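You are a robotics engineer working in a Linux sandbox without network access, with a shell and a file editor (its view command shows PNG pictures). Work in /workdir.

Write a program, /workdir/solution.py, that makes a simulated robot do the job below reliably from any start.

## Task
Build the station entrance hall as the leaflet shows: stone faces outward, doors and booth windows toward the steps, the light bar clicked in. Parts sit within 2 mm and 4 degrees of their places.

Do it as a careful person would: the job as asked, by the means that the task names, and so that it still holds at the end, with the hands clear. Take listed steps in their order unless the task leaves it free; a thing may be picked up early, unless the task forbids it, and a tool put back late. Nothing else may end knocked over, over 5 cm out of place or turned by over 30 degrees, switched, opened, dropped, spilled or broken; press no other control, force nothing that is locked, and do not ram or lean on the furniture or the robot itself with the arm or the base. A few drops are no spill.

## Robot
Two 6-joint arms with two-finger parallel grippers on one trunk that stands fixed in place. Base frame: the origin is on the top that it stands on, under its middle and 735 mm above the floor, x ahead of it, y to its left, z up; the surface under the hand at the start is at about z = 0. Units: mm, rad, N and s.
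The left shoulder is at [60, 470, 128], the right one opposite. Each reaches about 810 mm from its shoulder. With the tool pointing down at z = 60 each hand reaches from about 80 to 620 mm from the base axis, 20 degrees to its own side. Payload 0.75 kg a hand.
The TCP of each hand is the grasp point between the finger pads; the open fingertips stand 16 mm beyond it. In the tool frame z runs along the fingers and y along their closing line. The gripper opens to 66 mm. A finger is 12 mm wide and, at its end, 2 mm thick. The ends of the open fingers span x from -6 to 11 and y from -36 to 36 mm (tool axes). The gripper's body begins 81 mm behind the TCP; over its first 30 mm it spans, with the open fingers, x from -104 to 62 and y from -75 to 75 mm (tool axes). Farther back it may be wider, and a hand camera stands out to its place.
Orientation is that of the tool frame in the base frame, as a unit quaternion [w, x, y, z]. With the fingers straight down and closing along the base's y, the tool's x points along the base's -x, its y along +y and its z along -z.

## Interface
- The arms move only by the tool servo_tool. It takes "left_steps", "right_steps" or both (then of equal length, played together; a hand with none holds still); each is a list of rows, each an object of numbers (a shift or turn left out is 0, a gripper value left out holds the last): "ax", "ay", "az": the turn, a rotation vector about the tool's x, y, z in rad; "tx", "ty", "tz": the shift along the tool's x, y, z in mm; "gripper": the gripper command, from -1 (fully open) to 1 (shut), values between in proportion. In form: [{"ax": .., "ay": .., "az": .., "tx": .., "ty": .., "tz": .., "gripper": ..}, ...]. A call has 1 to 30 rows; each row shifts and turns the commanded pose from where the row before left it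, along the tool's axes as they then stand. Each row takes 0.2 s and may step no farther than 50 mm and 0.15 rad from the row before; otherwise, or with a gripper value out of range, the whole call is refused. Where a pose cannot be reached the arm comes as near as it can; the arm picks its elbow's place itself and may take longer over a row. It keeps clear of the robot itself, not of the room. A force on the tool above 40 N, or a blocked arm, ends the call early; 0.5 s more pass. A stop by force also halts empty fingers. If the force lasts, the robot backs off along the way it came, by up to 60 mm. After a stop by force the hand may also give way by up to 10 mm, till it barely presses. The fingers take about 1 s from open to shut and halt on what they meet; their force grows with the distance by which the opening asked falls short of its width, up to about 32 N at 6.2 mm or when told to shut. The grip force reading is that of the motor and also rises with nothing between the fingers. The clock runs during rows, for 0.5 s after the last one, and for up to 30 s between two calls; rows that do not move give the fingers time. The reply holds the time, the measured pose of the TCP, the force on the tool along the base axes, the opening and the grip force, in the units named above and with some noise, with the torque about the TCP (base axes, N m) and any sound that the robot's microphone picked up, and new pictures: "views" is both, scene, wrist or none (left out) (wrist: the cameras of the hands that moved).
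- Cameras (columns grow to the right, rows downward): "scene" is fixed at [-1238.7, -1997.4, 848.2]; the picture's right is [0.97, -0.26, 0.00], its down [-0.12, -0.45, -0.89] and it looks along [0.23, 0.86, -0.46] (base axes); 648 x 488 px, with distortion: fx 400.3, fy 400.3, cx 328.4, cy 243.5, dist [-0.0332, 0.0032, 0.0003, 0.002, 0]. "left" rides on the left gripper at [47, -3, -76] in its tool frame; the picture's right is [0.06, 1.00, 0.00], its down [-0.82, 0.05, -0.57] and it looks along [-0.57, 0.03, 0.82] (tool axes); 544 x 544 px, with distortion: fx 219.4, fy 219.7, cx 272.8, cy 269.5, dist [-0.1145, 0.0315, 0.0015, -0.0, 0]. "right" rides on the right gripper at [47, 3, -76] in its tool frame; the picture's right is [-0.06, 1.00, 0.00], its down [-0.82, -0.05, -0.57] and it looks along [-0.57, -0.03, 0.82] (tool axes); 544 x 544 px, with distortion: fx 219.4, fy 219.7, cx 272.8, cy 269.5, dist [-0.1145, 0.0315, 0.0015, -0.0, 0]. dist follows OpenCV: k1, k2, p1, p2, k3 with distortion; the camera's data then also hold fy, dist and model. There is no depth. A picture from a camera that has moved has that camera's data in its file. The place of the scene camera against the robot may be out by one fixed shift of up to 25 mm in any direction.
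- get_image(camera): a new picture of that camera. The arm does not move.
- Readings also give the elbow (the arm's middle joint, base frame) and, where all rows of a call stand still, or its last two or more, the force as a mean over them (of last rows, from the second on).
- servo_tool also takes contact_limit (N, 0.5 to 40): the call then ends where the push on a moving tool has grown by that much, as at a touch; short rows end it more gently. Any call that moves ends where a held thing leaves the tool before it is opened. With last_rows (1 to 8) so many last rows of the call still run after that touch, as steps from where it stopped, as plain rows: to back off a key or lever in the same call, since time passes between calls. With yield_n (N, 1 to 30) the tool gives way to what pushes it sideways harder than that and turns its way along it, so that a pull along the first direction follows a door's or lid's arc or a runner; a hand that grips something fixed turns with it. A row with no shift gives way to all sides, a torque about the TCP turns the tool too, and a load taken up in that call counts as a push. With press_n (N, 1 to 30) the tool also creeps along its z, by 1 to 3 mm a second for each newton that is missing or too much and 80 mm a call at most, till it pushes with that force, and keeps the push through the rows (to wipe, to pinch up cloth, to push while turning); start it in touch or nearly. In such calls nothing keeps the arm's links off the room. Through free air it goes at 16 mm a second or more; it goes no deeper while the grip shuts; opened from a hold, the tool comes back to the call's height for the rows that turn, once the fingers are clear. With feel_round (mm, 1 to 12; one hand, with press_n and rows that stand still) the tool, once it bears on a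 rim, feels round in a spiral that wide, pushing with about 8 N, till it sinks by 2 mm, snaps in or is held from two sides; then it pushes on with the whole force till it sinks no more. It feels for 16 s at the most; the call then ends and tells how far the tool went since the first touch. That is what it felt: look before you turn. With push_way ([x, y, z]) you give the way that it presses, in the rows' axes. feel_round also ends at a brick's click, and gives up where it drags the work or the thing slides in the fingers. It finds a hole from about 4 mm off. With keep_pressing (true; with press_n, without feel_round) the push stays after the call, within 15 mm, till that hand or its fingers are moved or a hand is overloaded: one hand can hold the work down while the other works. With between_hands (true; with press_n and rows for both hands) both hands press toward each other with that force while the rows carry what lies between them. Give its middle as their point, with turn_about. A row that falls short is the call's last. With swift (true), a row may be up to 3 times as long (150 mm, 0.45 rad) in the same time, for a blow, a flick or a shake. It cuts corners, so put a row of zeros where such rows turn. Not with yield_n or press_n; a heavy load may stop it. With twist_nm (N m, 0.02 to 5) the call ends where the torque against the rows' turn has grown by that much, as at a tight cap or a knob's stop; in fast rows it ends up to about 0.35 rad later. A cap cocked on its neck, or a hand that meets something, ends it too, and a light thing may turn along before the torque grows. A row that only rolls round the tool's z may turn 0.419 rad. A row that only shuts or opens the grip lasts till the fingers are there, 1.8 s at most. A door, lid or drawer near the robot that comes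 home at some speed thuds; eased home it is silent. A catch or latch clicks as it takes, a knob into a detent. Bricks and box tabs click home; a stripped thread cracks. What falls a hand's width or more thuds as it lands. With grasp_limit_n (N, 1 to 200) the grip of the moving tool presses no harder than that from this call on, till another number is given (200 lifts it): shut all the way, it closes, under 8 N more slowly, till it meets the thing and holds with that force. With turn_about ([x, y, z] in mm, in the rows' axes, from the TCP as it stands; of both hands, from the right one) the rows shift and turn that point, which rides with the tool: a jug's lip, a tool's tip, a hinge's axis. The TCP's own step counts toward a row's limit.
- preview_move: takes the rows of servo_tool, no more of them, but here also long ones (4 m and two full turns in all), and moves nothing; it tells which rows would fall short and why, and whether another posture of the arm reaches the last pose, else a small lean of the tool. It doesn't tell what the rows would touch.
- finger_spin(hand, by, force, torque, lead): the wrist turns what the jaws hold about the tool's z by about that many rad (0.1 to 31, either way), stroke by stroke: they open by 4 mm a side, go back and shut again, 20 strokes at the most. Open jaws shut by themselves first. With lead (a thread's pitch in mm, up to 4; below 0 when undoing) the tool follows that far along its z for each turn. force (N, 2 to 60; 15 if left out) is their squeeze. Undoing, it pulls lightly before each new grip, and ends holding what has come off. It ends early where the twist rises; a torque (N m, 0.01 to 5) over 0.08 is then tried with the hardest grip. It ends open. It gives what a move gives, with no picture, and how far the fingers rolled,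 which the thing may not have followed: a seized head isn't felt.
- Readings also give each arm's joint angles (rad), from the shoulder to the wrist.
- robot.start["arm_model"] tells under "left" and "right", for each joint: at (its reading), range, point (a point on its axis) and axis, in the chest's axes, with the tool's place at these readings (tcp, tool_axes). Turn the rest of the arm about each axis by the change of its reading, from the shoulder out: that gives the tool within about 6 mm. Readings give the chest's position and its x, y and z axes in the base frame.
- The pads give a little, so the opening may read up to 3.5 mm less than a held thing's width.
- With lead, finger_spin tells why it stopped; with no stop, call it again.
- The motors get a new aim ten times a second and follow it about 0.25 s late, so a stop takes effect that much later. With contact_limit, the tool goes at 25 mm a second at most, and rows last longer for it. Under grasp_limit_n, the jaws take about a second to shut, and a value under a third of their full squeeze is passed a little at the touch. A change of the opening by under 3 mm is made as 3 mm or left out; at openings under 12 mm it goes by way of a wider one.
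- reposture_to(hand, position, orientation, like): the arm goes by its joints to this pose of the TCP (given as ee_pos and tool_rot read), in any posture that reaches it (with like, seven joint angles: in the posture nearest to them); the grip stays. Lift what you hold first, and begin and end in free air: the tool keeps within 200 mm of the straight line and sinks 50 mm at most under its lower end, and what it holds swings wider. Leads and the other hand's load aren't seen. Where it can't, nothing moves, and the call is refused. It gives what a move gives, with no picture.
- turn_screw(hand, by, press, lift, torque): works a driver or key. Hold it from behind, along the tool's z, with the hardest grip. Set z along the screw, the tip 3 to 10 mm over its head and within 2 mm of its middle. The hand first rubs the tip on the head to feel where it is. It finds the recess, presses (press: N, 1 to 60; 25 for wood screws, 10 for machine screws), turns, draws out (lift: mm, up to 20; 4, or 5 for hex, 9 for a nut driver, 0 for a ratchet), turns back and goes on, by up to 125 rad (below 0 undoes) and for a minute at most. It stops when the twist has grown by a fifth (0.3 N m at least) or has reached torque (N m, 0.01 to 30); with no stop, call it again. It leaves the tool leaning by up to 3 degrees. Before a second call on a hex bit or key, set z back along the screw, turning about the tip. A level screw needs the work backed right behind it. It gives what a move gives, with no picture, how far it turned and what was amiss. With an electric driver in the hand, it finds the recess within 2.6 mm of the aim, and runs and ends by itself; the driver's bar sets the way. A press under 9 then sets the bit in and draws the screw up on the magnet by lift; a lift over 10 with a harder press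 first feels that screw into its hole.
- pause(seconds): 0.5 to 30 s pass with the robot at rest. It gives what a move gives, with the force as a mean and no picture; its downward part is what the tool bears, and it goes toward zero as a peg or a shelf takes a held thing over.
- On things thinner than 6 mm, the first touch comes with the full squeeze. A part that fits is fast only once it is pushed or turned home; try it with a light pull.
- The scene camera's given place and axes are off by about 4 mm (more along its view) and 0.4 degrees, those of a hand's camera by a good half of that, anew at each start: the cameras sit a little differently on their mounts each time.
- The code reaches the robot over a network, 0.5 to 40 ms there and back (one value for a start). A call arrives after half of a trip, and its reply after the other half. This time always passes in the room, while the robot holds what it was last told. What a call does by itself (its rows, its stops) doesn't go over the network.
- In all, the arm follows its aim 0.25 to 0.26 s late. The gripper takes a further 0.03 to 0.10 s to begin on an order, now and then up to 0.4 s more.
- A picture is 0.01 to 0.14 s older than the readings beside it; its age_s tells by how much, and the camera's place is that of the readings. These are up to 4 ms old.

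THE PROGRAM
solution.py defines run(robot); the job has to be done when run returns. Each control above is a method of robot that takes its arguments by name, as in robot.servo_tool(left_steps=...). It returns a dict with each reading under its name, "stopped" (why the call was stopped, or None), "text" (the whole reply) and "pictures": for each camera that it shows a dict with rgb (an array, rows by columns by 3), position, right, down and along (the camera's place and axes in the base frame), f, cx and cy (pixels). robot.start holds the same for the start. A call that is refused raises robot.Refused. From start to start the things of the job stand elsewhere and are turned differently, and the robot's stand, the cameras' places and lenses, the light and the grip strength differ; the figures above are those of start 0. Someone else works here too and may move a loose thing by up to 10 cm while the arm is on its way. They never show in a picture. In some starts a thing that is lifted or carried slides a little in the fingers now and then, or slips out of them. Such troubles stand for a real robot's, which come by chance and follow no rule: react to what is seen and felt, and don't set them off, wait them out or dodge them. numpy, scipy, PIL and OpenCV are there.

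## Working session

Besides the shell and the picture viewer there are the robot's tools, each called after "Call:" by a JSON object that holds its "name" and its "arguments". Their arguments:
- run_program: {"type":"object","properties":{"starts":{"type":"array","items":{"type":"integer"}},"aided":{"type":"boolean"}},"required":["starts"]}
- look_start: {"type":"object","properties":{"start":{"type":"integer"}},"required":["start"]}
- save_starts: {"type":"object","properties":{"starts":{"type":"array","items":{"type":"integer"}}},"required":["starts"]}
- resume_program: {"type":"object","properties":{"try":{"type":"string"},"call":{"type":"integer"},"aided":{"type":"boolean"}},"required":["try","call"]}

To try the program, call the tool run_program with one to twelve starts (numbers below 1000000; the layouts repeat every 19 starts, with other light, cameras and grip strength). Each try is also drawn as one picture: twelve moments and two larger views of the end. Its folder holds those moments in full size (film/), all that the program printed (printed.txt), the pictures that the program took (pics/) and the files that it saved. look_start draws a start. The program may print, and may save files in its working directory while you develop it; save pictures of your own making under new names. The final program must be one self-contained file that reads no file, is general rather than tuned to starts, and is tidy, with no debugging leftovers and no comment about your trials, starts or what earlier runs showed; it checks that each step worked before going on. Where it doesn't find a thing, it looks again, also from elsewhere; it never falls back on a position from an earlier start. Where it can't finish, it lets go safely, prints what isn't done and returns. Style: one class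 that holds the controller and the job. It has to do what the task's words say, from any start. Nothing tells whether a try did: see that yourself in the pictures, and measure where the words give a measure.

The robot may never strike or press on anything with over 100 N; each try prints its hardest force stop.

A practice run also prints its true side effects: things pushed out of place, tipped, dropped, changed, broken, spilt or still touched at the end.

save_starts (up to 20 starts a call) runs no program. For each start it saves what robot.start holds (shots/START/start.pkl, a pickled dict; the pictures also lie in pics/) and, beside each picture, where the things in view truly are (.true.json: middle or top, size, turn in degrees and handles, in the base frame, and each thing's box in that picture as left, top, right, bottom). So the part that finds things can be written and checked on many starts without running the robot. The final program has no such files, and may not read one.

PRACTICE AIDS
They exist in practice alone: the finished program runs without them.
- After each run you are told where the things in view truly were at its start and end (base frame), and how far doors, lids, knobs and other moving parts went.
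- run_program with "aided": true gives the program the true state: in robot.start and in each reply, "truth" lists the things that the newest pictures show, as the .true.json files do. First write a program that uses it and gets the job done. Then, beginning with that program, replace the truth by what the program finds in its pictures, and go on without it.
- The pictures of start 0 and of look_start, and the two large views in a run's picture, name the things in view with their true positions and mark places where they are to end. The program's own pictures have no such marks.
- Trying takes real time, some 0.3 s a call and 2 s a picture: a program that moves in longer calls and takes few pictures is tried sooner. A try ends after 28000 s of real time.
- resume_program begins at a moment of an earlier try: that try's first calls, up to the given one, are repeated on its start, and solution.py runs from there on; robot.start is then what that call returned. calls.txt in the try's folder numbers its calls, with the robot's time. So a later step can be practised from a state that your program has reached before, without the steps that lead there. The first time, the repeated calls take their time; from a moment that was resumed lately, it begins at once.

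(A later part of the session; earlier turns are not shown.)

```bash
cd /workdir && cat src/d_vision.py src/d_vision2.py src/e_control.py
```

```text
# -------------------------------------------------------------------- vision

EDGE_NOISE = 0.7


def project(lens, points):
    """The pixels of points given in the camera's frame."""
    fx, fy, cx, cy, k1, k2, p1, p2 = lens
    z = np.maximum(points[..., 2], 1e-3)
    x, y = points[..., 0] / z, points[..., 1] / z
    r = np.minimum(x * x + y * y, 9)
    g = 1 + r * (k1 + k2 * r)
    return np.stack([fx * (x * g + 2 * p1 * x * y + p2 * (r + 2 * x * x)) + cx,
                     fy * (y * g + p1 * (r + 2 * y * y) + 2 * p2 * x * y) + cy], -1)


def rays_of(lens, pixels):
    rays = np.concatenate([(pixels - lens[2:4]) / lens[:2], np.ones_like(pixels[..., :1])], -1)
    for _ in range(20):
        rays[..., :2] -= 0.9 * (project(lens, rays) - pixels) / lens[:2]
    return rays / np.linalg.norm(rays, axis=-1, keepdims=True)


def pick(image, pixels):
    pixels = pixels.astype(np.float32)
    return cv2.remap(image, pixels[..., 0], pixels[..., 1], cv2.INTER_CUBIC,
                     borderMode=cv2.BORDER_REPLICATE)


def outline(view, thing, others):
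    """The edge points of a body that should show in a view, with their expected contrast."""
    s, M = thing.shape, inverse(view.T) @ thing.T
    P = carry(M, s.points)
    front1, front2 = (((n @ M[:3, :3].T) * P).sum(1) < 0 for n in (s.n1, s.n2))
    uv = project(view.lens, P)
    k = np.flatnonzero(((front1 != front2) | (front1 & ((s.n1 * s.n2).sum(1) < 0.8))) & (P[:, 2] > 10)
                       & (uv.min(1) > 5) & (uv[:, 0] < view.image.shape[1] - 6) & (uv[:, 1] < 440))
    P, uv, along = P[k], uv[k], s.along[k] @ M[:3, :3].T
    tangent = project(view.lens, P + 0.2 * along) - uv
    length = np.linalg.norm(tangent, axis=1) + 1e-9
    normal = tangent[:, ::-1] * (-1, 1) / length[:, None]
    side = np.cross(P, along)
    side /= np.linalg.norm(side, axis=1, keepdims=True) + 1e-9
    rate = ((project(view.lens, P + 0.2 * side) - uv) * normal).sum(1, keepdims=True) / 0.2 + 1e-9
    probes = np.vstack([P + side / rate * d for d in (-1, 1, 0, -4, 4)])
    distance = np.linalg.norm(probes, axis=1)
    bodies = [thing] + [b for b in others if b is not thing] + view.screens
    hit = cast(bodies, view.T[:3, 3], probes / distance[:, None] @ view.T[:3, :3].T)
    reach, who, stuff, distance = (a.reshape(5, -1) for a in (*hit[:3], distance))
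    colour = shade(hit[2], hit[3]).reshape(5, len(k), 3)
    contrast = colour[1] - colour[0]
    ok = ((reach[2] > distance[2] - 0.6) & (stuff != HIDDEN).all(0) & (who[:2] == 0).any(0)
          & (length * P[:, 2] > 0.05 * view.lens[0]) & (np.abs(contrast).max(1) > 12)
          & ((who[:2] == 0) | (reach[:2] > distance[2] - 1.5)).all(0))
    contrast *= (stuff[:2] != ANY).all(0)[:, None]
    return Record(view=view, thing=thing, index=k[ok], points=s.points[k[ok]], uv=uv[ok],
                  normal=normal[ok], contrast=contrast[ok], gain=(side * rate)[ok], depth=P[ok, 2])


def find_edges(line, reach, count=4):
    """Adds to an outline the offsets and strengths of the edges found across it."""
    steps = np.arange(-reach - 1.5, reach + 1.6, 0.5)
    across = line.uv[:, None] + steps[:, None] * line.normal[:, None]
    tangent = line.normal[:, None, ::-1] * (1, -1)
    profile = sum(pick(line.view.image, across + s * tangent) for s in (-1, 0, 1)) / 3
    light = (np.maximum(profile, 0) / 255) ** 2.2
    after, before = light[:, 3:] + light[:, 2:-1], light[:, 1:-2] + light[:, :-3]
    size = np.linalg.norm(line.contrast, axis=1, keepdims=True)
    slope = np.where(size > 45, np.einsum('nkc,nc->nk', after - before, line.contrast / (size + 1e-9)),
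                     np.linalg.norm(after - before, axis=2))
    a, b, c = slope[:, :-2], slope[:, 1:-1], slope[:, 2:]
    strength = b * 58 * ((after + before).mean(2)[:, 1:-1] / 4 + 0.004) ** -0.545
    strength *= (b > a) & (b >= c) & (strength > 5)
    place = steps[2:-3] + 0.25 + 0.25 * np.clip((a - c) / np.minimum(a - 2 * b + c, -1e-6), -2, 2)
    best = np.argsort(-strength, 1)[:, :count]
    line.offsets = np.take_along_axis(place, best, 1)
    line.strengths = np.minimum(np.abs(np.take_along_axis(strength, best, 1)), 60) ** 1.5
    return line


def agreement(line, M, sigma):
    """Each outline point's miss in pixels and its weight, with the body at M in the camera."""
    P = carry(M, line.points)
    miss = line.offsets - ((line.gain * P).sum(1) * line.depth / P[:, 2])[:, None]
    weight = line.strengths * np.exp(-0.5 * (miss / sigma) ** 2)
    total = weight.sum(1)
    return (weight * miss).sum(1) / (total + 1e-9), total / (total + 40)


def fit(views, things, others, stages):
    """Moves the views, and the things that are free, till outlines and pictures agree.

    Each stage is a search width and the falling tolerances, in pixels. Each thing gets the
    count of its outline points and the share of them that were found; returns the covariance.
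    """
    free = [item for item in views + things if item.info is not None]
    slot = {id(item): slice(6 * i, 6 * i + 6) for i, item in enumerate(free)}
    for reach, sigmas in stages:
        lines = [outline(view, thing, things + others) for view in views for thing in things]
        lines = [find_edges(line, reach) for line in lines if len(line.uv)]
        for sigma in sigmas:
            H, pull = np.zeros((6 * len(free),) * 2), np.zeros(6 * len(free))
            for item in free:
                H[slot[id(item)], slot[id(item)]] = item.info
                pull[slot[id(item)]] = item.info @ offset(item.prior, item.T)
            for line in lines:
                line.miss, line.weight = agreement(line, inverse(line.view.T) @ line.thing.T, sigma)
                P, g = carry(line.thing.T, line.points), line.gain @ line.view.T[:3, :3].T
                J = np.zeros((len(P), len(pull)))
                for item, sign in ((line.thing, 1), (line.view, -1)):
                    if item.info is not None:
                        J[:, slot[id(item)]] = sign * np.c_[g, np.cross(P - item.T[:3, 3], g)]
                weighted = J.T * line.weight / max(EDGE_NOISE, sigma) ** 2
                H += weighted @ J
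                pull += weighted @ line.miss
            step = np.linalg.solve(H, pull)
            for item in free:
                item.T = nudge(item.T, step[slot[id(item)]])
    spread = np.linalg.inv(H)
    for item in views + things:
        weights = np.concatenate([[]] + [l.weight for l in lines if item is l.thing or item is l.view])
        item.count, item.share = len(weights), weights.sum() / max(len(weights), 1)
        item.spread = spread[slot[id(item)], slot[id(item)]] if item.info is not None else None
    return lines


FINE = [(3, (1.2, 0.8, 0.7))]
NEAR = [(6, (3, 2, 1.5))] + FINE
FAR = [(12, (6, 5, 4, 3))] + NEAR


# Searching goes by colour: a pose scores where its pixels fit the part better than they fit
# what is known to stand there. Colours are binned by red/green, blue/green and brightness.

TONE_LOW, TONE_STEP, TONE_BINS = np.array([-0.9, -0.9, 2.5]), np.array([0.03, 0.03, 0.1]), (60, 42, 32)
STRANGE = 5.0
ROWS = 400


def tone(rgb):
    r, g, b = np.moveaxis(np.log(rgb + 4), -1, 0)
    return np.stack([r - g, b - g, (r + g + b) / 3], -1)


def facing(normal_z):
    return (normal_z > 0.25).astype(int) + (normal_z > 0.7)


def oddness_table():
    """How odd each binned colour is for each stuff, on an upright, a sloping and a level face."""
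    tones = TONE_LOW + (np.indices(TONE_BINS).reshape(3, -1).T + 0.5) * TONE_STEP
    table = np.zeros((len(COLOURS), 3, len(tones)), np.float32)
    for stuff, (level, shadow) in product(range(len(COLOURS)), enumerate((1, 0.45, 0))):
        usual = tone(COLOURS[stuff])
        hue = 0.035 + 0.03 * shadow + 0.13 * np.abs(usual[:2]).max() + 0.05 * max(4.5 - usual[2], 0)
        miss = tones - usual - shadow * np.array([0.01, -0.08, -0.66])
        miss /= np.c_[np.full((len(miss), 2), hue), np.where(miss[:, 2] < 0, 0.45, 0.2 + 0.15 * shadow)]
        table[stuff, level] = np.minimum(2.5 * np.log1p((miss ** 2).sum(1) / 3) + 0.5 * shadow, STRANGE)
    table[ANY] = 1.5
    return table


ODDNESS = oddness_table()


def digest(view, bodies):
    """Renders the known bodies into a view and bins its colours, freed of their cast."""
    grid = np.stack(np.meshgrid(np.arange(0.5, view.image.shape[1], 2), np.arange(0.5, ROWS, 2)), -1)
    view.rays = rays_of(view.lens, grid).reshape(-1, 3) @ view.T[:3, :3].T
    view.reach, view.stuff, view.level = np.full(len(view.rays), np.inf), *np.zeros((2, len(view.rays)), int)
    paint(view, view.screens + bodies)
    tones = tone(view.image[:ROWS])
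    plain = np.isin(view.stuff, (MAT, TABLE))
    tints = (tones[::2, ::2].reshape(-1, 3) - tone(COLOURS)[view.stuff])[plain]
    tints = tints[(np.abs(tints) < (0.2, 0.16, 0.6)).all(1)]
    tones -= np.median(tints, 0) + (0, 0, 0.02) if len(tints) > 2000 else 0
    view.bins = np.ravel_multi_index(np.moveaxis(((tones - TONE_LOW) / TONE_STEP).astype(int), -1, 0),
                                     TONE_BINS, 'clip').ravel()
    rows, columns = np.indices(tones.shape[:2]) // 2
    view.cell = (rows * grid.shape[1] + columns).ravel().astype(np.int32)


def paint(view, bodies):
    reach, _, stuff, normal = cast(bodies, view.T[:3, 3], view.rays)
    k = reach < view.reach
    view.reach[k], view.stuff[k], view.level[k] = reach[k], stuff[k], facing(normal[k, 2])
    view.odd = None


def sight(view, points):
    """The pixel's index for points in the camera's frame, and whether nothing known hides them."""
    u, v = np.moveaxis((project(view.lens.astype(np.float32), points) + 0.5).astype(int), -1, 0)
    inside = (points[..., 2] > 10) & (u >= 0) & (u < view.image.shape[1]) & (v >= 0) & (v < ROWS)
    pixel = (v * view.image.shape[1] + u) * inside
    distance = np.sqrt(np.einsum('...i,...i', points, points))
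    return pixel, inside & (distance < view.reach[view.cell[pixel]] + 6), distance


def oddness(view):
    """How odd each pixel is for the known bodies at it or next to it, lit or in shadow."""
    if view.odd is None:
        view.odd, width = STRANGE, view.image.shape[1] // 2
        for step in (0, -1, 1, -width, width):
            cell = np.clip(view.cell + step, 0, len(view.stuff) - 1)
            lit, shaded = (ODDNESS[view.stuff[cell], level, view.bins] for level in (view.level[cell], 0))
            view.odd = np.minimum(view.odd, np.minimum(lit, shaded + 0.5) + 0.5 * bool(step))
    return view.odd


def evidence(views, form, poses, thin=1):
    """For each pose of a shape, how much better it explains the views, and its area in them."""
    points, normals, stuffs, areas = (a[::thin] for a in vars(form.skin).values())
    gain, area = np.zeros((2, len(poses)))
    level = facing(poses[:, 2, :3] @ normals.T)
    for view in views:
        M = (inverse(view.T) @ poses).astype(np.float32)
        middle = M[:, :3, :3] @ form.middle + M[:, :3, 3]
        k = np.flatnonzero((middle[:, 2] > 0) & (middle[:, 1] < middle[:, 2]) & ((middle ** 2).sum(1) < 520 ** 2))
        turn = M[k, :3, :3].transpose(0, 2, 1)
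        P = points.astype(np.float32) @ turn + M[k, None, :3, 3]
        pixel, seen, distance = sight(view, P)
        slant = np.maximum(-np.einsum('...i,...i', P, normals.astype(np.float32) @ turn), 0) / distance
        weight = seen * slant * areas * thin * (view.lens[0] / np.maximum(distance, 100)) ** 2
        gain[k] += (weight * (oddness(view)[pixel] - ODDNESS[stuffs, level[k], view.bins[pixel]])).sum(1)
        area[k] += weight.sum(1)
    return gain, area


def promise(views, form, points):
    """How well the colours seen at each point speak for a shape there."""
    best = ODDNESS[np.unique(form.skin.stuffs)].min((0, 1))
    total, count = np.zeros((2, len(points)))
    for view in views:
        pixel, seen, distance = sight(view, carry(inverse(view.T), points).astype(np.float32))
        seen &= distance < 520
        total += seen * (oddness(view)[pixel] - best[view.bins[pixel]] - 1)
        count += seen
    return np.maximum(total / (count + 1.5), 0)


def marks(views, wall):
    """Two votes on a wall: that its front is the face with the light pediments, and that it has red doors."""
    bays = np.arange(-2, 3) * 30.6
    bays, votes = bays[np.abs(bays) < wall.shape.high[0]], np.zeros(2)
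    spots = ((-3, 87.5), (3, 87.5), (-15.3, 87.5), (15.3, 87.5), (-4, 29), (4, 29))
    for view, side in product(views, (-1, 1)):
        M = inverse(view.T) @ wall.T
        P = carry(M, [[(x + dx, 3.2 * side, z) for dx, z in spots] for x in bays])
        _, seen, distance = sight(view, P)
        red, _, light = tone(np.maximum(pick(view.image, project(view.lens, P)), 0)).T
        weight = np.maximum(-side * P[:, 0] @ M[:3, 1] / distance[:, 0] - 0.3, 0)
        relief = light[:2].mean(0) - light[2:4].mean(0)
        votes += (-side * (weight * seen[:, :4].all(1)) @ np.clip(relief / 0.06 - 1, -1, 1),
                  (weight * seen[:, 4:].all(1) * (np.abs(bays) < 40)) @ np.clip(red[4:].mean(0) / 0.2 - 1, -1, 1))
    return votes


def spun(poses, turns, form):
    """Poses turned about the shape's middle by rotation vectors in world axes."""
    result = poses.copy()
    result[:, :3, :3] = Rotation.from_rotvec(turns).as_matrix() @ poses[:, :3, :3]
    result[:, :3, 3] += (poses[:, :3, :3] - result[:, :3, :3]) @ form.middle
    return result


def evolve(poses, rate, vary, rounds=14, keep=24):
    """Improves poses by varying the best of them, by less and less; returns the best one."""
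    scores = rate(poses, 5)
    poses = poses[np.argsort(-scores)[:keep * 6]]
    scores = rate(poses, 1)
    for scale in np.geomspace(1, 0.12, rounds):
        best = np.argsort(-scores)[:max(int(keep * scale), 5)]
        young = vary(poses[np.resize(best, 130)], scale)
        poses, scores = np.vstack([poses[best], young]), np.r_[scores[best], rate(young, 1)]
    return poses[scores.argmax()]


# ---------------------------------------------------------------- controller

# Spreads of an arm's errors: joint zeros, sag per N m, the shoulder's pose, the camera's mount.
ARM_SPREADS = np.r_[[3 * DEG] * 6, [0.3 * DEG] * 6, 3, 3, 4, [0.4 * DEG] * 3, [2.5] * 3, [0.3 * DEG] * 3]
# The first sight of the plate fixes the world's frame, so both shoulders may be off together.
COMMON_ERROR = np.zeros((3, 48))
COMMON_ERROR[0, [12, 36]] = COMMON_ERROR[1, [13, 37]] = 40
COMMON_ERROR[2, [17, 41, 36]] = np.array([1, 1, -2 * SHOULDER['left'][1]]) * 5 * DEG
ERROR_PRIOR = np.diag(np.tile(ARM_SPREADS, 2) ** 2) + COMMON_ERROR.T @ COMMON_ERROR
JOINT_LEVERS = np.array([450, 450, 350, 200, 250, 100])
MARGIN = 18
MODEL_NOISE = np.linalg.inv(tightness(0.25, 0.06))


class Trouble(Exception):
    """A step did not work."""


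class Builder:
    """Drives the robot and builds the hall."""

    def __init__(self, robot):
        self.robot = robot
        self.random = np.random.default_rng(1)
        self.errors, self.doubt, self.fixes = np.zeros(48), ERROR_PRIOR, []
        self.arms = [Record(name=name, slot=slice(24 * i, 24 * i + 24), aim=None, held=None, hold=None)
                     for i, name in enumerate(HANDS)]
        self.right, self.left = self.arms
        self.read(robot.start)
        for arm in self.arms:
            picture = robot.start['pictures'][arm.name]
            u, _, v = np.linalg.svd(np.c_[picture['right'], picture['down'], picture['along']])
            arm.mount = inverse(chain(arm.name, arm.q)[0]) @ frame(picture['position'], u @ v)
            arm.lens = np.r_[picture['f'], picture['fy'], picture['cx'], picture['cy'], picture['dist'][:4]]
        self.scenery = [body(form, np.eye(4)) for form in ROOM]
        self.plate, self.keep_out, self.things = None, [], []

    # ---- readings and calibration

    def read(self, reply):
        """Takes in a reply; the joint angles are sharpened by the pose that comes with them."""
        self.reply = reply
        for arm in self.arms:
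            q = np.delete(reply[arm.name + '_joint angles'], 2) * JOINT_SIGNS[arm.name]
            turn = Rotation.from_quat(np.roll(reply[arm.name + '_tool_rot'], -1)).as_matrix()
            T, points, axes = chain(arm.name, q)
            J = jacobian(points, axes, T[:3, 3])
            weighted = J.T @ tightness(0.08, 0.05)
            miss = offset(frame(reply[arm.name + '_ee_pos'], turn), T)
            arm.q = q + np.linalg.solve(weighted @ J + np.eye(6) / 0.0004 ** 2, weighted @ miss)
            arm.aim = arm.q if arm.aim is None else arm.aim
            arm.opening = reply[arm.name + '_grip_width']
            arm.force = np.array(reply[arm.name + '_contact_force'])

    def shoulder_error(self, arm):
        return nudge(frame(SHOULDER[arm.name]), self.errors[arm.slot][12:18]) @ frame(-SHOULDER[arm.name])

    def joint_error(self, arm, q):
        return self.errors[arm.slot][:6] + self.errors[arm.slot][6:12] * gravity_torques(arm.name, q)

    def tool(self, arm, q=None):
        """Where the tool truly is at these joint readings."""
        q = arm.q if q is None else q
        return self.shoulder_error(arm) @ chain(arm.name, q + self.joint_error(arm, q))[0]

    def eye(self, arm):
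        """The camera's pose in the tool's frame."""
        return nudge(arm.mount, self.errors[arm.slot][18:])

    def readings_for(self, arm, T):
        """The joint readings at which the tool is truly at T, or None out of range."""
        q = joints_of(arm.name, inverse(self.shoulder_error(arm)) @ T)
        if q is None:
            return None
        q = q - self.joint_error(arm, q - self.joint_error(arm, q))
        q[5] = (q[5] + np.pi) % (2 * np.pi) - np.pi
        return q if ((q > JOINT_LOW) & (q < JOINT_HIGH)).all() else None

    def camera(self, arm, q):
        """The camera's pose at these readings and how it depends on the arm's errors."""
        B = self.shoulder_error(arm)
        T, points, axes = chain(arm.name, q + self.joint_error(arm, q))
        T = B @ T
        C = T @ self.eye(arm)
        J = jacobian(carry(B, points), axes @ B[:3, :3].T, C[:3, 3])
        base = np.eye(6)
        base[:3, 3:] = -skew(C[:3, 3] - SHOULDER[arm.name])
        rates = np.zeros((6, len(self.errors)))
        rates[:, arm.slot] = np.hstack([J, J * gravity_torques(arm.name, q), base, np.kron(np.eye(2), T[:3, :3])])
        return C, rates

    def learn(self, view):
        """Refits the arms' errors, given one more view whose true pose has been found."""
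        seen = np.linalg.inv(view.spread) - view.info
        place = nudge(view.T, np.linalg.solve(seen + 1e-4 * np.eye(6), view.info @ offset(view.T, view.prior)))
        self.fixes.append((view.arm, view.q, place, np.linalg.solve(np.eye(6) + seen @ MODEL_NOISE, seen)))
        early = sum(arm is view.arm for arm, *_ in self.fixes) < 6
        for _ in range(3 if early else 1):
            H = np.linalg.inv(ERROR_PRIOR)
            pull = -H @ self.errors
            for arm, q, T, info in self.fixes:
                C, J = self.camera(arm, q)
                miss = offset(T, C)
                weighted = J.T @ info / (1 if early else 1 + miss @ info @ miss / 60)
                H, pull = H + weighted @ J, pull + weighted @ miss
            self.doubt = np.linalg.inv(H)
            self.errors = self.errors + self.doubt @ pull
        for fixture in self.scenery[:len(ROOM)]:
            fixture.T = self.shoulder_error(self.right)

    def snap(self, arm):
        picture = self.robot.get_image(camera=arm.name)['pictures'][arm.name]
        C, J = self.camera(arm, arm.q)
        screens = [b for other in self.arms for b in self.limbs(other, other.q, other.opening)]
        return Record(arm=arm, q=arm.q, image=picture['rgb'].astype(np.float32), lens=arm.lens, T=C,
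                      prior=C, info=np.linalg.inv(J @ self.doubt @ J.T + MODEL_NOISE), screens=screens)

    # ---- motion

    def rows(self, arm, aims, stretch=1):
        """The steps of the tool that lead its command through these joint aims."""
        rows, T = [], chain(arm.name, arm.aim)[0]
        for aim in aims:
            way = offset(chain(arm.name, aim)[0], T)
            n = int(max(np.linalg.norm(way[:3]) / 48, np.linalg.norm(way[3:]) / 0.145) / stretch) + 1
            for _ in range(n):
                row = np.r_[way[:3] @ T[:3, :3], way[3:] @ T[:3, :3]] / n
                rows.append(dict(zip(('tx', 'ty', 'tz', 'ax', 'ay', 'az'), row.tolist())))
                T = nudge(T, way / n)
        return rows

    def send(self, arm, aims, rest=0, **options):
        """Plays joint aims as rows; returns why the robot stopped early, if it did."""
        rows = self.rows(arm, aims)
        rows += [{'tz': 0.0}] * rest
        for i in range(0, len(rows), 30):
            self.read(self.robot.servo_tool(**{arm.name + '_steps': rows[i:i + 30]}, **options))
            if 'out of reach' in self.reply['text']:
                arm.aim = arm.q + FRICTION_MIDDLE
                raise Trouble('the arm fell short')
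            if self.reply['stopped']:
                break
        arm.aim = aims[-1] if len(aims) else arm.aim
        return self.reply['stopped']

    def follow(self, arm, path, rest=0, **options):
        """Leads the joints along a path of readings, each ahead by the lag that friction causes."""
        aims, at, aim, lead = [], arm.q, arm.aim, arm.aim - arm.q
        for q in path:
            moves = np.abs(q - at) > 0.05 * DEG
            lead = np.where(moves, FRICTION_MIDDLE + np.sign(q - at) * FRICTION_BAND, lead)
            aim, at = np.where(moves, q + lead, aim), np.where(moves, q, at)
            aims.append(aim)
        stopped = self.send(arm, aims, rest, **options)
        if stopped:
            arm.aim = arm.q + FRICTION_MIDDLE
        else:
            lag = arm.aim - arm.q
            lag = np.where(moves, lag + 0.6 * (lead - lag), lag)
            arm.aim = arm.q + np.clip(lag, FRICTION_MIDDLE - 1.3 * FRICTION_BAND,
                                      FRICTION_MIDDLE + 1.3 * FRICTION_BAND)
        return stopped

    def straight(self, arm, start, goal, step=30):
        """The readings along a straight way of the tool, or None where they leave the range."""
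        way = offset(goal, start)
        n = int(max(np.linalg.norm(way[:3]) / step, np.linalg.norm(way[3:]) / (step * 0.004))) + 1
        path = [self.readings_for(arm, nudge(start, way * (i + 1) / n)) for i in range(n)]
        return None if any(q is None for q in path) else path

    def glide(self, arm, goal, step=30, **options):
        path = self.straight(arm, self.tool(arm), goal, step)
        if path is None:
            raise Trouble('a pose is out of reach')
        return self.follow(arm, path, **options)

    def swing(self, arm, goal, **options):
        q = self.readings_for(arm, goal)
        if q is None:
            raise Trouble('a pose is out of reach')
        n = int(max(np.abs(q - arm.q).max() / 0.13, np.linalg.norm(offset(goal, self.tool(arm))[:3]) / 35)) + 1
        return self.follow(arm, list(np.linspace(arm.q, q, n + 1)[1:]), **options)

    def grip(self, arm, opening, **options):
        order = float(np.clip(1 - opening / 33, -1, 1))
        self.read(self.robot.servo_tool(**{arm.name + '_steps': [{'gripper': order}]}, **options))
```

```bash
cd /workdir && cat src/f_plan.py src/g_find.py src/h_survey.py
```

```text
    # ---- planning

    def limbs(self, arm, q, opening):
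        """The hand and the forearm as bodies, at these readings."""
        B = self.shoulder_error(arm)
        T, points, axes = chain(arm.name, q + self.joint_error(arm, q))
        forearm = frame(points[3], np.c_[np.cross(axes[4], axes[3]), axes[4], axes[3]])
        return hand_bodies(B @ T, opening) + [body(LOWER_ARM, B @ forearm)]

    def obstacles(self, arm, but=None):
        other = self.left if arm is self.right else self.right
        return (self.scenery + self.keep_out + self.limbs(other, other.q, other.opening)
                + [thing for thing in self.things if thing is not but and thing is not arm.held])

    def room(self, arm, path, opening=None):
        """The clearance of the arm, and of what it holds, at each of these readings."""
        clouds = []
        for q in path:
            bodies = self.limbs(arm, q, arm.opening if opening is None else opening)
            clouds.append(cloud(bodies + ([body(arm.held.shape, bodies[0].T @ arm.hold)] if arm.held else [])))
        return clearance(np.array(clouds), self.obstacles(arm))

    def leg(self, arm, a, b, margins):
        """Rows from readings a to b, slower where it is tight; None if the margins are not kept."""
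        length = np.abs(b - a) @ JOINT_LEVERS
        way = np.linspace(0, length, int(length / 22) + 2)
        path = np.linspace(a, b, len(way))
        need = np.minimum(MARGIN, np.minimum(margins[0] + 0.15 * way, margins[1] + 0.15 * way[::-1]) - 1)
        if (self.room(arm, path[3::6]) < need[3::6]).any() if len(path) > 3 else False:
            return None
        room = self.room(arm, path)
        if (room < need).any():
            return None
        pace = np.minimum(np.clip(2.5 * room, 15, 70), 0.14 * length / (np.abs(b - a).max() + 1e-9) + 1e-9)
        time = np.r_[0, np.cumsum(np.diff(way) / pace[1:])]
        steps = np.interp(np.linspace(0, time[-1], int(time[-1]) + 2)[1:], time, np.linspace(0, 1, len(way)))
        return [a + (b - a) * t for t in steps] + [b]

    def routes(self, arm, start, goal):
        """Clear ways between two sets of readings, the shortest first."""
        ends, legs = [], {}
        for q in (start, goal):
            T = self.tool(arm, q)
            inward = (SHOULDER[arm.name] - T[:3, 3]) * (1, 1, 0)
            inward /= np.linalg.norm(inward)
            vias = [self.readings_for(arm, shifted(T, Z * up + inward * back))
                    for up, back in product((25, 70, 130, 200), (0, 70, 150))]
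            vias = [q] + [via for via in vias if via is not None and np.abs(via - q).max() < 1.5]
            ends.append([(via, room) for via, room in zip(vias, self.room(arm, vias)) if via is q or room > 8])
        ways = [[ends[0][0], a, b, ends[1][0]] for a, b in product(*ends)]
        for way in sorted(ways, key=lambda w: (np.abs(np.diff([q for q, _ in w], axis=0)) @ JOINT_LEVERS).sum()):
            pairs = [(a, b) for a, b in zip(way, way[1:]) if a is not b]
            for a, b in sorted(pairs, key=lambda pair: (id(pair[0]), id(pair[1])) not in legs):
                if (id(a), id(b)) not in legs:
                    legs[id(a), id(b)] = self.leg(arm, a[0], b[0], (a[1], b[1]))
                if legs[id(a), id(b)] is None:
                    break
            else:
                yield [q for a, b in pairs for q in legs[id(a), id(b)]]

    def allowed(self, arm, path):
        """Whether the robot finds that this path from here keeps clear of its own body."""
        picks = np.unique(np.linspace(0, len(path) - 1, 12).round().astype(int))
        rows = self.rows(arm, [path[i] for i in picks], 20)
        try:
            return 'every row is in reach' in self.robot.preview_move(**{arm.name + '_steps': rows})['text']
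        except self.robot.Refused:
            return True

    def travel(self, arm, goal):
        """Takes the arm to these readings by a clear way; False if there is none."""
        for path in islice(self.routes(arm, arm.q, goal), 3):
            if self.allowed(arm, path):
                if self.follow(arm, path):
                    raise Trouble('the arm was stopped on its way: ' + self.reply['stopped'])
                return True
        return False

    def viewpoints(self, arm, target, distances, bearing=None, slants=(0, 20, 40)):
        """Readings from which the hand's camera sees the target, with the camera's place."""
        toward = np.arctan2(*(target - SHOULDER[arm.name])[1::-1])
        for distance, slant, turn in product(distances, slants, (0, -40, 40, -80, 80, -130, 130)):
            R = downward((toward if bearing is None else bearing) + turn * DEG, slant * DEG)
            sight = np.array([0, -0.55, 1]) / np.hypot(0.55, 1)
            T = frame(target - R @ carry(self.eye(arm), sight * distance), R)
            q = self.readings_for(arm, T)
            if q is not None:
                yield q, carry(T, self.eye(arm)[:3, 3])

    # ---- finding things

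    def floor(self, points):
        """The height of the table, the mat or the plate under these points."""
        if self.plate is None:
            return np.full(points.shape[:-1], MAT_TOP)
        heights, local = np.zeros(points.shape[:-1]), carry(inverse(self.plate.T), points)[..., :2]
        for s, top in ((MAT_BOARD, MAT_TOP), (PLATE, PLATE_TOP)):
            heights[((local > s.low[:2]) & (local < s.high[:2])).all(-1)] = top
        return heights

    def grounded(self, form, poses):
        """These poses, raised or lowered till the shape touches the floor."""
        probes = form.probes[::len(form.probes) // 150 + 1]
        points = np.vstack([probes, form.corners]) @ poses[:, :3, :3].transpose(0, 2, 1) + poses[:, None, :3, 3]
        poses[:, 2, 3] -= (points[..., 2] - self.floor(points)).min(1)
        return poses

    def search(self, views, form, spots, rest, wrong):
        """The pose on the floor near these spots, and away from the wrong places, that best explains the views.

        The shape is tried lying as in the rotation rest and leaning from there; without rest, upright.
        """
        rng, size, n = self.random, form.high - form.low, 1200
        poses = spun(np.tile(frame() if rest is None else frame(R=rest), (n, 1, 1)), rng.uniform(0, 7, (n, 1)) * Z, form)
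        inner = form.middle + 0.8 * (rng.choice(form.skin.points, n) - form.middle)
        poses[:, :3, 3] = rng.choice(spots, n) - (poses[:, :3, :3] @ inner[..., None])[..., 0]

        def vary(parents, scale):
            m = len(parents)
            turns = rng.normal(size=(m, 3)) * scale * 12 / (size.max() * 0.4 + 25)
            turns[:, :2] *= 0.6 * (rng.random((m, 1)) < 0.4) * (rest is not None)
            turns[:, 2] += (rng.random(m) < 0.15) * rng.integers(1, 4, m) * np.pi / 2
            young = spun(parents, turns, form)
            young[:, :2, 3] += rng.normal(size=(m, 2)) * rng.random((m, 1)) * scale * (6 + size.max() / 10)
            return self.grounded(form, young)

        def rate(poses, thin):
            middles = poses[:, :3, :3] @ form.middle + poses[:, :3, 3]
            return evidence(views, form, poses, thin)[0] - 1e6 * (nearness(middles, wrong) < 20)

        return evolve(self.grounded(form, poses), rate, vary)

    def likely_spots(self, views, form, near, wrong):
        """Places on the floor, drawn by how well their colours speak for the shape."""
        spots = np.mgrid[-20:560:5.0, -700:400:5.0, 0:1].reshape(3, -1).T
        spots = spots[(nearness(spots, wrong) > 25) & (near is None or nearness(spots, near) < 20 + max(form.high))]
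        if not len(spots):
            return spots
        spots[:, 2] = self.floor(spots)
        hope = np.max([promise(views, form, spots + Z * h) for h in {7, max(0.6 * form.high[2], 7)}], 0) ** 3
        return self.random.choice(spots, 500, p=hope / hope.sum()) if hope.any() else spots[:0]

    def find_plate(self, view):
        """Looks for the base plate in a view, and sets up the work board around it."""
        wrong = []
        digest(view, self.scenery)
        for _ in range(4):
            spots = self.likely_spots([view], PLATE, None, wrong)
            if not len(spots):
                break
            T = self.search([view], PLATE, spots, None, wrong)
            self.plate = body(PLATE, T)
            self.scenery += [body(form, T) for form in BOARD] + [self.plate]
            if self.register(view):
                return True
            self.plate, self.scenery = None, self.scenery[:len(ROOM)]
            wrong += list(carry(T, np.mgrid[-75:76:25, -50:51:25, 0:1].reshape(3, -1).T))
        return False

    def register(self, view):
        """Finds where a view was truly taken from, by what is known to be in it, and learns from it."""
        spread = np.linalg.inv(view.info)
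        doubt = np.sqrt(np.trace(spread[3:, 3:]) + np.trace(spread[:3, :3]) / 300 ** 2)
        known = [self.plate] + [thing for thing in self.things if thing is not view.arm.held]
        if doubt > 1.2 * DEG:
            def vary(parents, scale):
                slips = self.random.multivariate_normal(np.zeros(6), spread, len(parents))
                return np.array([view.T @ inverse(nudge(view.T, x * scale * 0.4)) for x in slips]) @ parents

            blind = Record(**vars(view))
            digest(blind, self.scenery[:len(ROOM) + 1])
            blind.reach[blind.stuff != HIDDEN] = np.inf
            seeming = evolve(vary(np.tile(self.plate.T, (2500, 1, 1)), 2.5),
                             lambda poses, thin: evidence([blind], PLATE, poses, thin)[0], vary)
            view.T = self.plate.T @ inverse(seeming) @ view.T
            fit([view], [self.plate], self.scenery + self.things, FAR)
            fit([view], known, self.scenery, FAR)
        fit([view], known, self.scenery, FAR if doubt > 0.4 * DEG else NEAR)
        if view.share > (0.7 if doubt > 1.2 * DEG else 0.6) and view.count > 100:
            self.learn(view)
            return True
        view.T = view.prior
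        return False

    def refine(self, views, thing, info, stages=NEAR):
        """Fits a loose thing's pose to views that are taken as true."""
        thing.prior, thing.info = thing.T, info
        fit([Record(**dict(vars(view), info=None)) for view in views], [thing], self.scenery + self.things, stages)
        thing.info = None
        if thing.T[2, 2] > np.cos(3 * DEG):
            level = frame(thing.T[:3, 3], spin(Z * heading(thing.T)))
            thing.T = shifted(level, (thing.T[:3, :3] - level[:3, :3]) @ thing.shape.middle)

    def appraise(self, views, form, T):
        """A part fitted to digested views from this pose, with a merit from 0 to about 1."""
        thing, level = body(form, T, done=False), T[2, 2] > 0.9999
        self.refine(views, thing, tightness((4, 4, 1), (0.5, 0.5, 6) if level else 6))
        (gain,), (area,) = evidence(views, form, thing.T[None])
        front, doors = marks(views, thing) if 'wall' in form.name else (0, 0)
        if front < -0.25 * level:
            thing.T = thing.T @ upright(0, 0, 0, np.pi)
        plausible = gain > max(0.9 * area, 300) and (doors > 0) == (form is DOOR_WALL)
        thing.merit = plausible * (thing.share + 0.05 * (gain / (area + 1) - 2) + 0.07 * level)
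        self.note(form, thing, gain, area)
        return thing

    def locate(self, views, form, near=None, wrong=()):
        """One more part of this shape in the digested views, or None."""
        wrong = list(wrong)
        racks = [self.plate.T @ upright(x, y, MAT_TOP - PLATE_TOP) for w, _, x, y in RACKS
                 if abs(2 * form.high[0] - w) < 1 and form.high[2] > 90 and near is None]
        for T in sorted(racks, key=lambda T: -evidence(views, form, T[None])[0][0])[:2]:
            thing = self.appraise(views, form, T)
            if thing.merit > 0.45:
                return thing
        rests = [spin(v * np.pi / 2) for v in (0 * X, X, 2 * X, Y, -X, -Y)[:{1: 6, 2: 4}.get(form.turns, 3)]]
        for _ in range(3 if near is None else 1):
            spots, tries = self.likely_spots(views, form, near, wrong), []
            if not len(spots):
                break
            for rest in [None] + rests:
                tries.append(self.appraise(views, form, self.search(views, form, spots, rest, wrong)))
                if tries[-1].merit > 0.8 and near is None:
                    break
            best = max(tries, key=lambda thing: thing.merit)
            if best.merit > 0.5:
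                return best
            wrong += [carry(thing.T, form.middle) for thing in tries]
        return None

    # ---- looking

    def other(self, arm):
        return self.left if arm is self.right else self.right

    def park(self, arm):
        home = self.readings_for(arm, HOMES[arm.name])
        if np.abs(home - arm.q).max() > 0.1 and not self.travel(arm, home):
            raise Trouble(f'the {arm.name} arm has no clear way back')

    def look(self, arm, target, distances, bearing=None, slants=(0, 20, 40), apart=(), clear=False):
        """A view of the target from a free place that is apart from others, or None."""
        self.park(self.other(arm))
        for q, place in self.viewpoints(arm, target, distances, bearing, slants):
            sightline = (target - place) / np.linalg.norm(target - place)
            hidden = clear and cast(self.things, place, sightline[None])[0][0] < sightline @ (target - place)
            if not hidden and nearness(place, apart) > 90 and self.room(arm, [q])[0] > 12 and self.travel(arm, q):
                view = self.snap(arm)
                if self.plate is not None:
                    self.register(view)
                return view
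        return None

    def calibrate(self, arm, looks, need):
        """Looks at the plate from several sides, till the arm's errors are known."""
        for tries, (bearing, slant, distance) in enumerate(looks * 2):
            if tries >= len(looks) and sum(fix[0] is arm for fix in self.fixes) >= need:
                break
            distance += 35 * (tries >= len(looks))
            view = self.look(arm, self.plate.T[:3, 3], distance + np.array([0, 40, 90]), bearing * DEG, (slant, slant + 15))
            self.views += [view] * (view is not None)
        if sum(fix[0] is arm for fix in self.fixes) < need:
            raise Trouble(f'the {arm.name} camera cannot be set against the plate')

    def set_up(self):
        """Finds the plate, calibrates both arms on it, and finds the parts."""
        self.keep_out = [body(UNSEEN, frame())]
        self.park(self.left)
        for x, y in PLATE_LOOKS:
            view = self.look(self.right, np.array([x, y, 0]), (380, 340), 0)
            if view is not None and self.find_plate(view):
                break
        else:
            raise Trouble('the base plate is not in sight')
        self.calibrate(self.right, RIGHT_LOOKS, 6)
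        self.survey(self.right, 0)
        self.calibrate(self.left, LEFT_LOOKS, 3)
        if self.missing():
            self.survey(self.left, 0)
        self.keep_out = []

    def missing(self):
        """The shapes of the parts that are not accounted for, the largest first."""
        forms = [s.form for s in STEPS]
        for thing in self.things:
            del forms[[form is thing.shape for form in forms].index(True)]
        return sorted(forms, key=lambda form: -form.skin.areas.sum())

    def survey(self, arm, turn):
        """Looks over an arm's side of the table, and takes in the missing parts that show."""
        for x, y, bearing in SURVEYS[arm.name]:
            view = self.look(arm, np.array([x, y, 0]), (280, 320, 370), (bearing + turn) * DEG)
            self.views += [view] * (view is not None)
        self.take_in(self.views)

    def take_in(self, views):
        for view in views:
            digest(view, self.scenery + self.things)
        for form in self.missing():
            thing = self.locate(views, form, None, self.mirages.get(form.name, []))
            if thing is not None:
                self.things.append(thing)
                for view in views:
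                    paint(view, [thing])

    def forget(self, thing):
        self.things = [other for other in self.things if other is not thing]

    def inspect(self, thing):
        """Looks at a loose part from close by; returns it as it is found now, or None."""
        form, views = thing.shape, []
        middle = carry(thing.T, form.middle)
        distances = np.array([130, 170, 220]) + 0.6 * max(form.high)
        arms = sorted(self.arms, key=lambda arm: nearness(middle, SHOULDER[arm.name]) - 120 * (arm is self.right))
        thing.unsure = True
        for arm, slants in ((arms[0], (10, 30, -15)), (arms[0], (-15, 10, 30, 50)), (arms[1], (30, 10, 50))):
            if len(views) < 2:
                view = self.look(arm, middle, distances, None, slants, [v.T[:3, 3] for v in views], True)
                views += [view] * (view is not None)
        self.forget(thing)
        for view in views:
            digest(view, self.scenery + self.things)
        found = self.locate(views, form, thing.T) if views else None
        if found is None and views:
            found = self.locate(views, form)
        if found is None:
            self.mirages[form.name] = [middle] + self.mirages.get(form.name, [])[:1]
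        else:
            self.things.append(found)
        return found

    def loose(self, form):
        """A loose part of this shape, just seen from close by; the table is searched for it if need be."""
        searches = [(arm, turn) for turn in (0, 50, -50) for arm in self.arms]
        while True:
            for _ in range(3):
                things = [thing for thing in self.things if thing.shape is form and not thing.done]
                if things:
                    thing = self.inspect(min(things, key=lambda t: nearness(t.T[:3, 3], SHOULDER['right'])))
                    if thing is not None:
                        return thing
            if not searches:
                raise Trouble(f'the {form.name} is not in sight')
            arm, turn = searches.pop(0)
            self.views = self.views[-8:] * (len(searches) < 5)
            self.survey(arm, turn)
```

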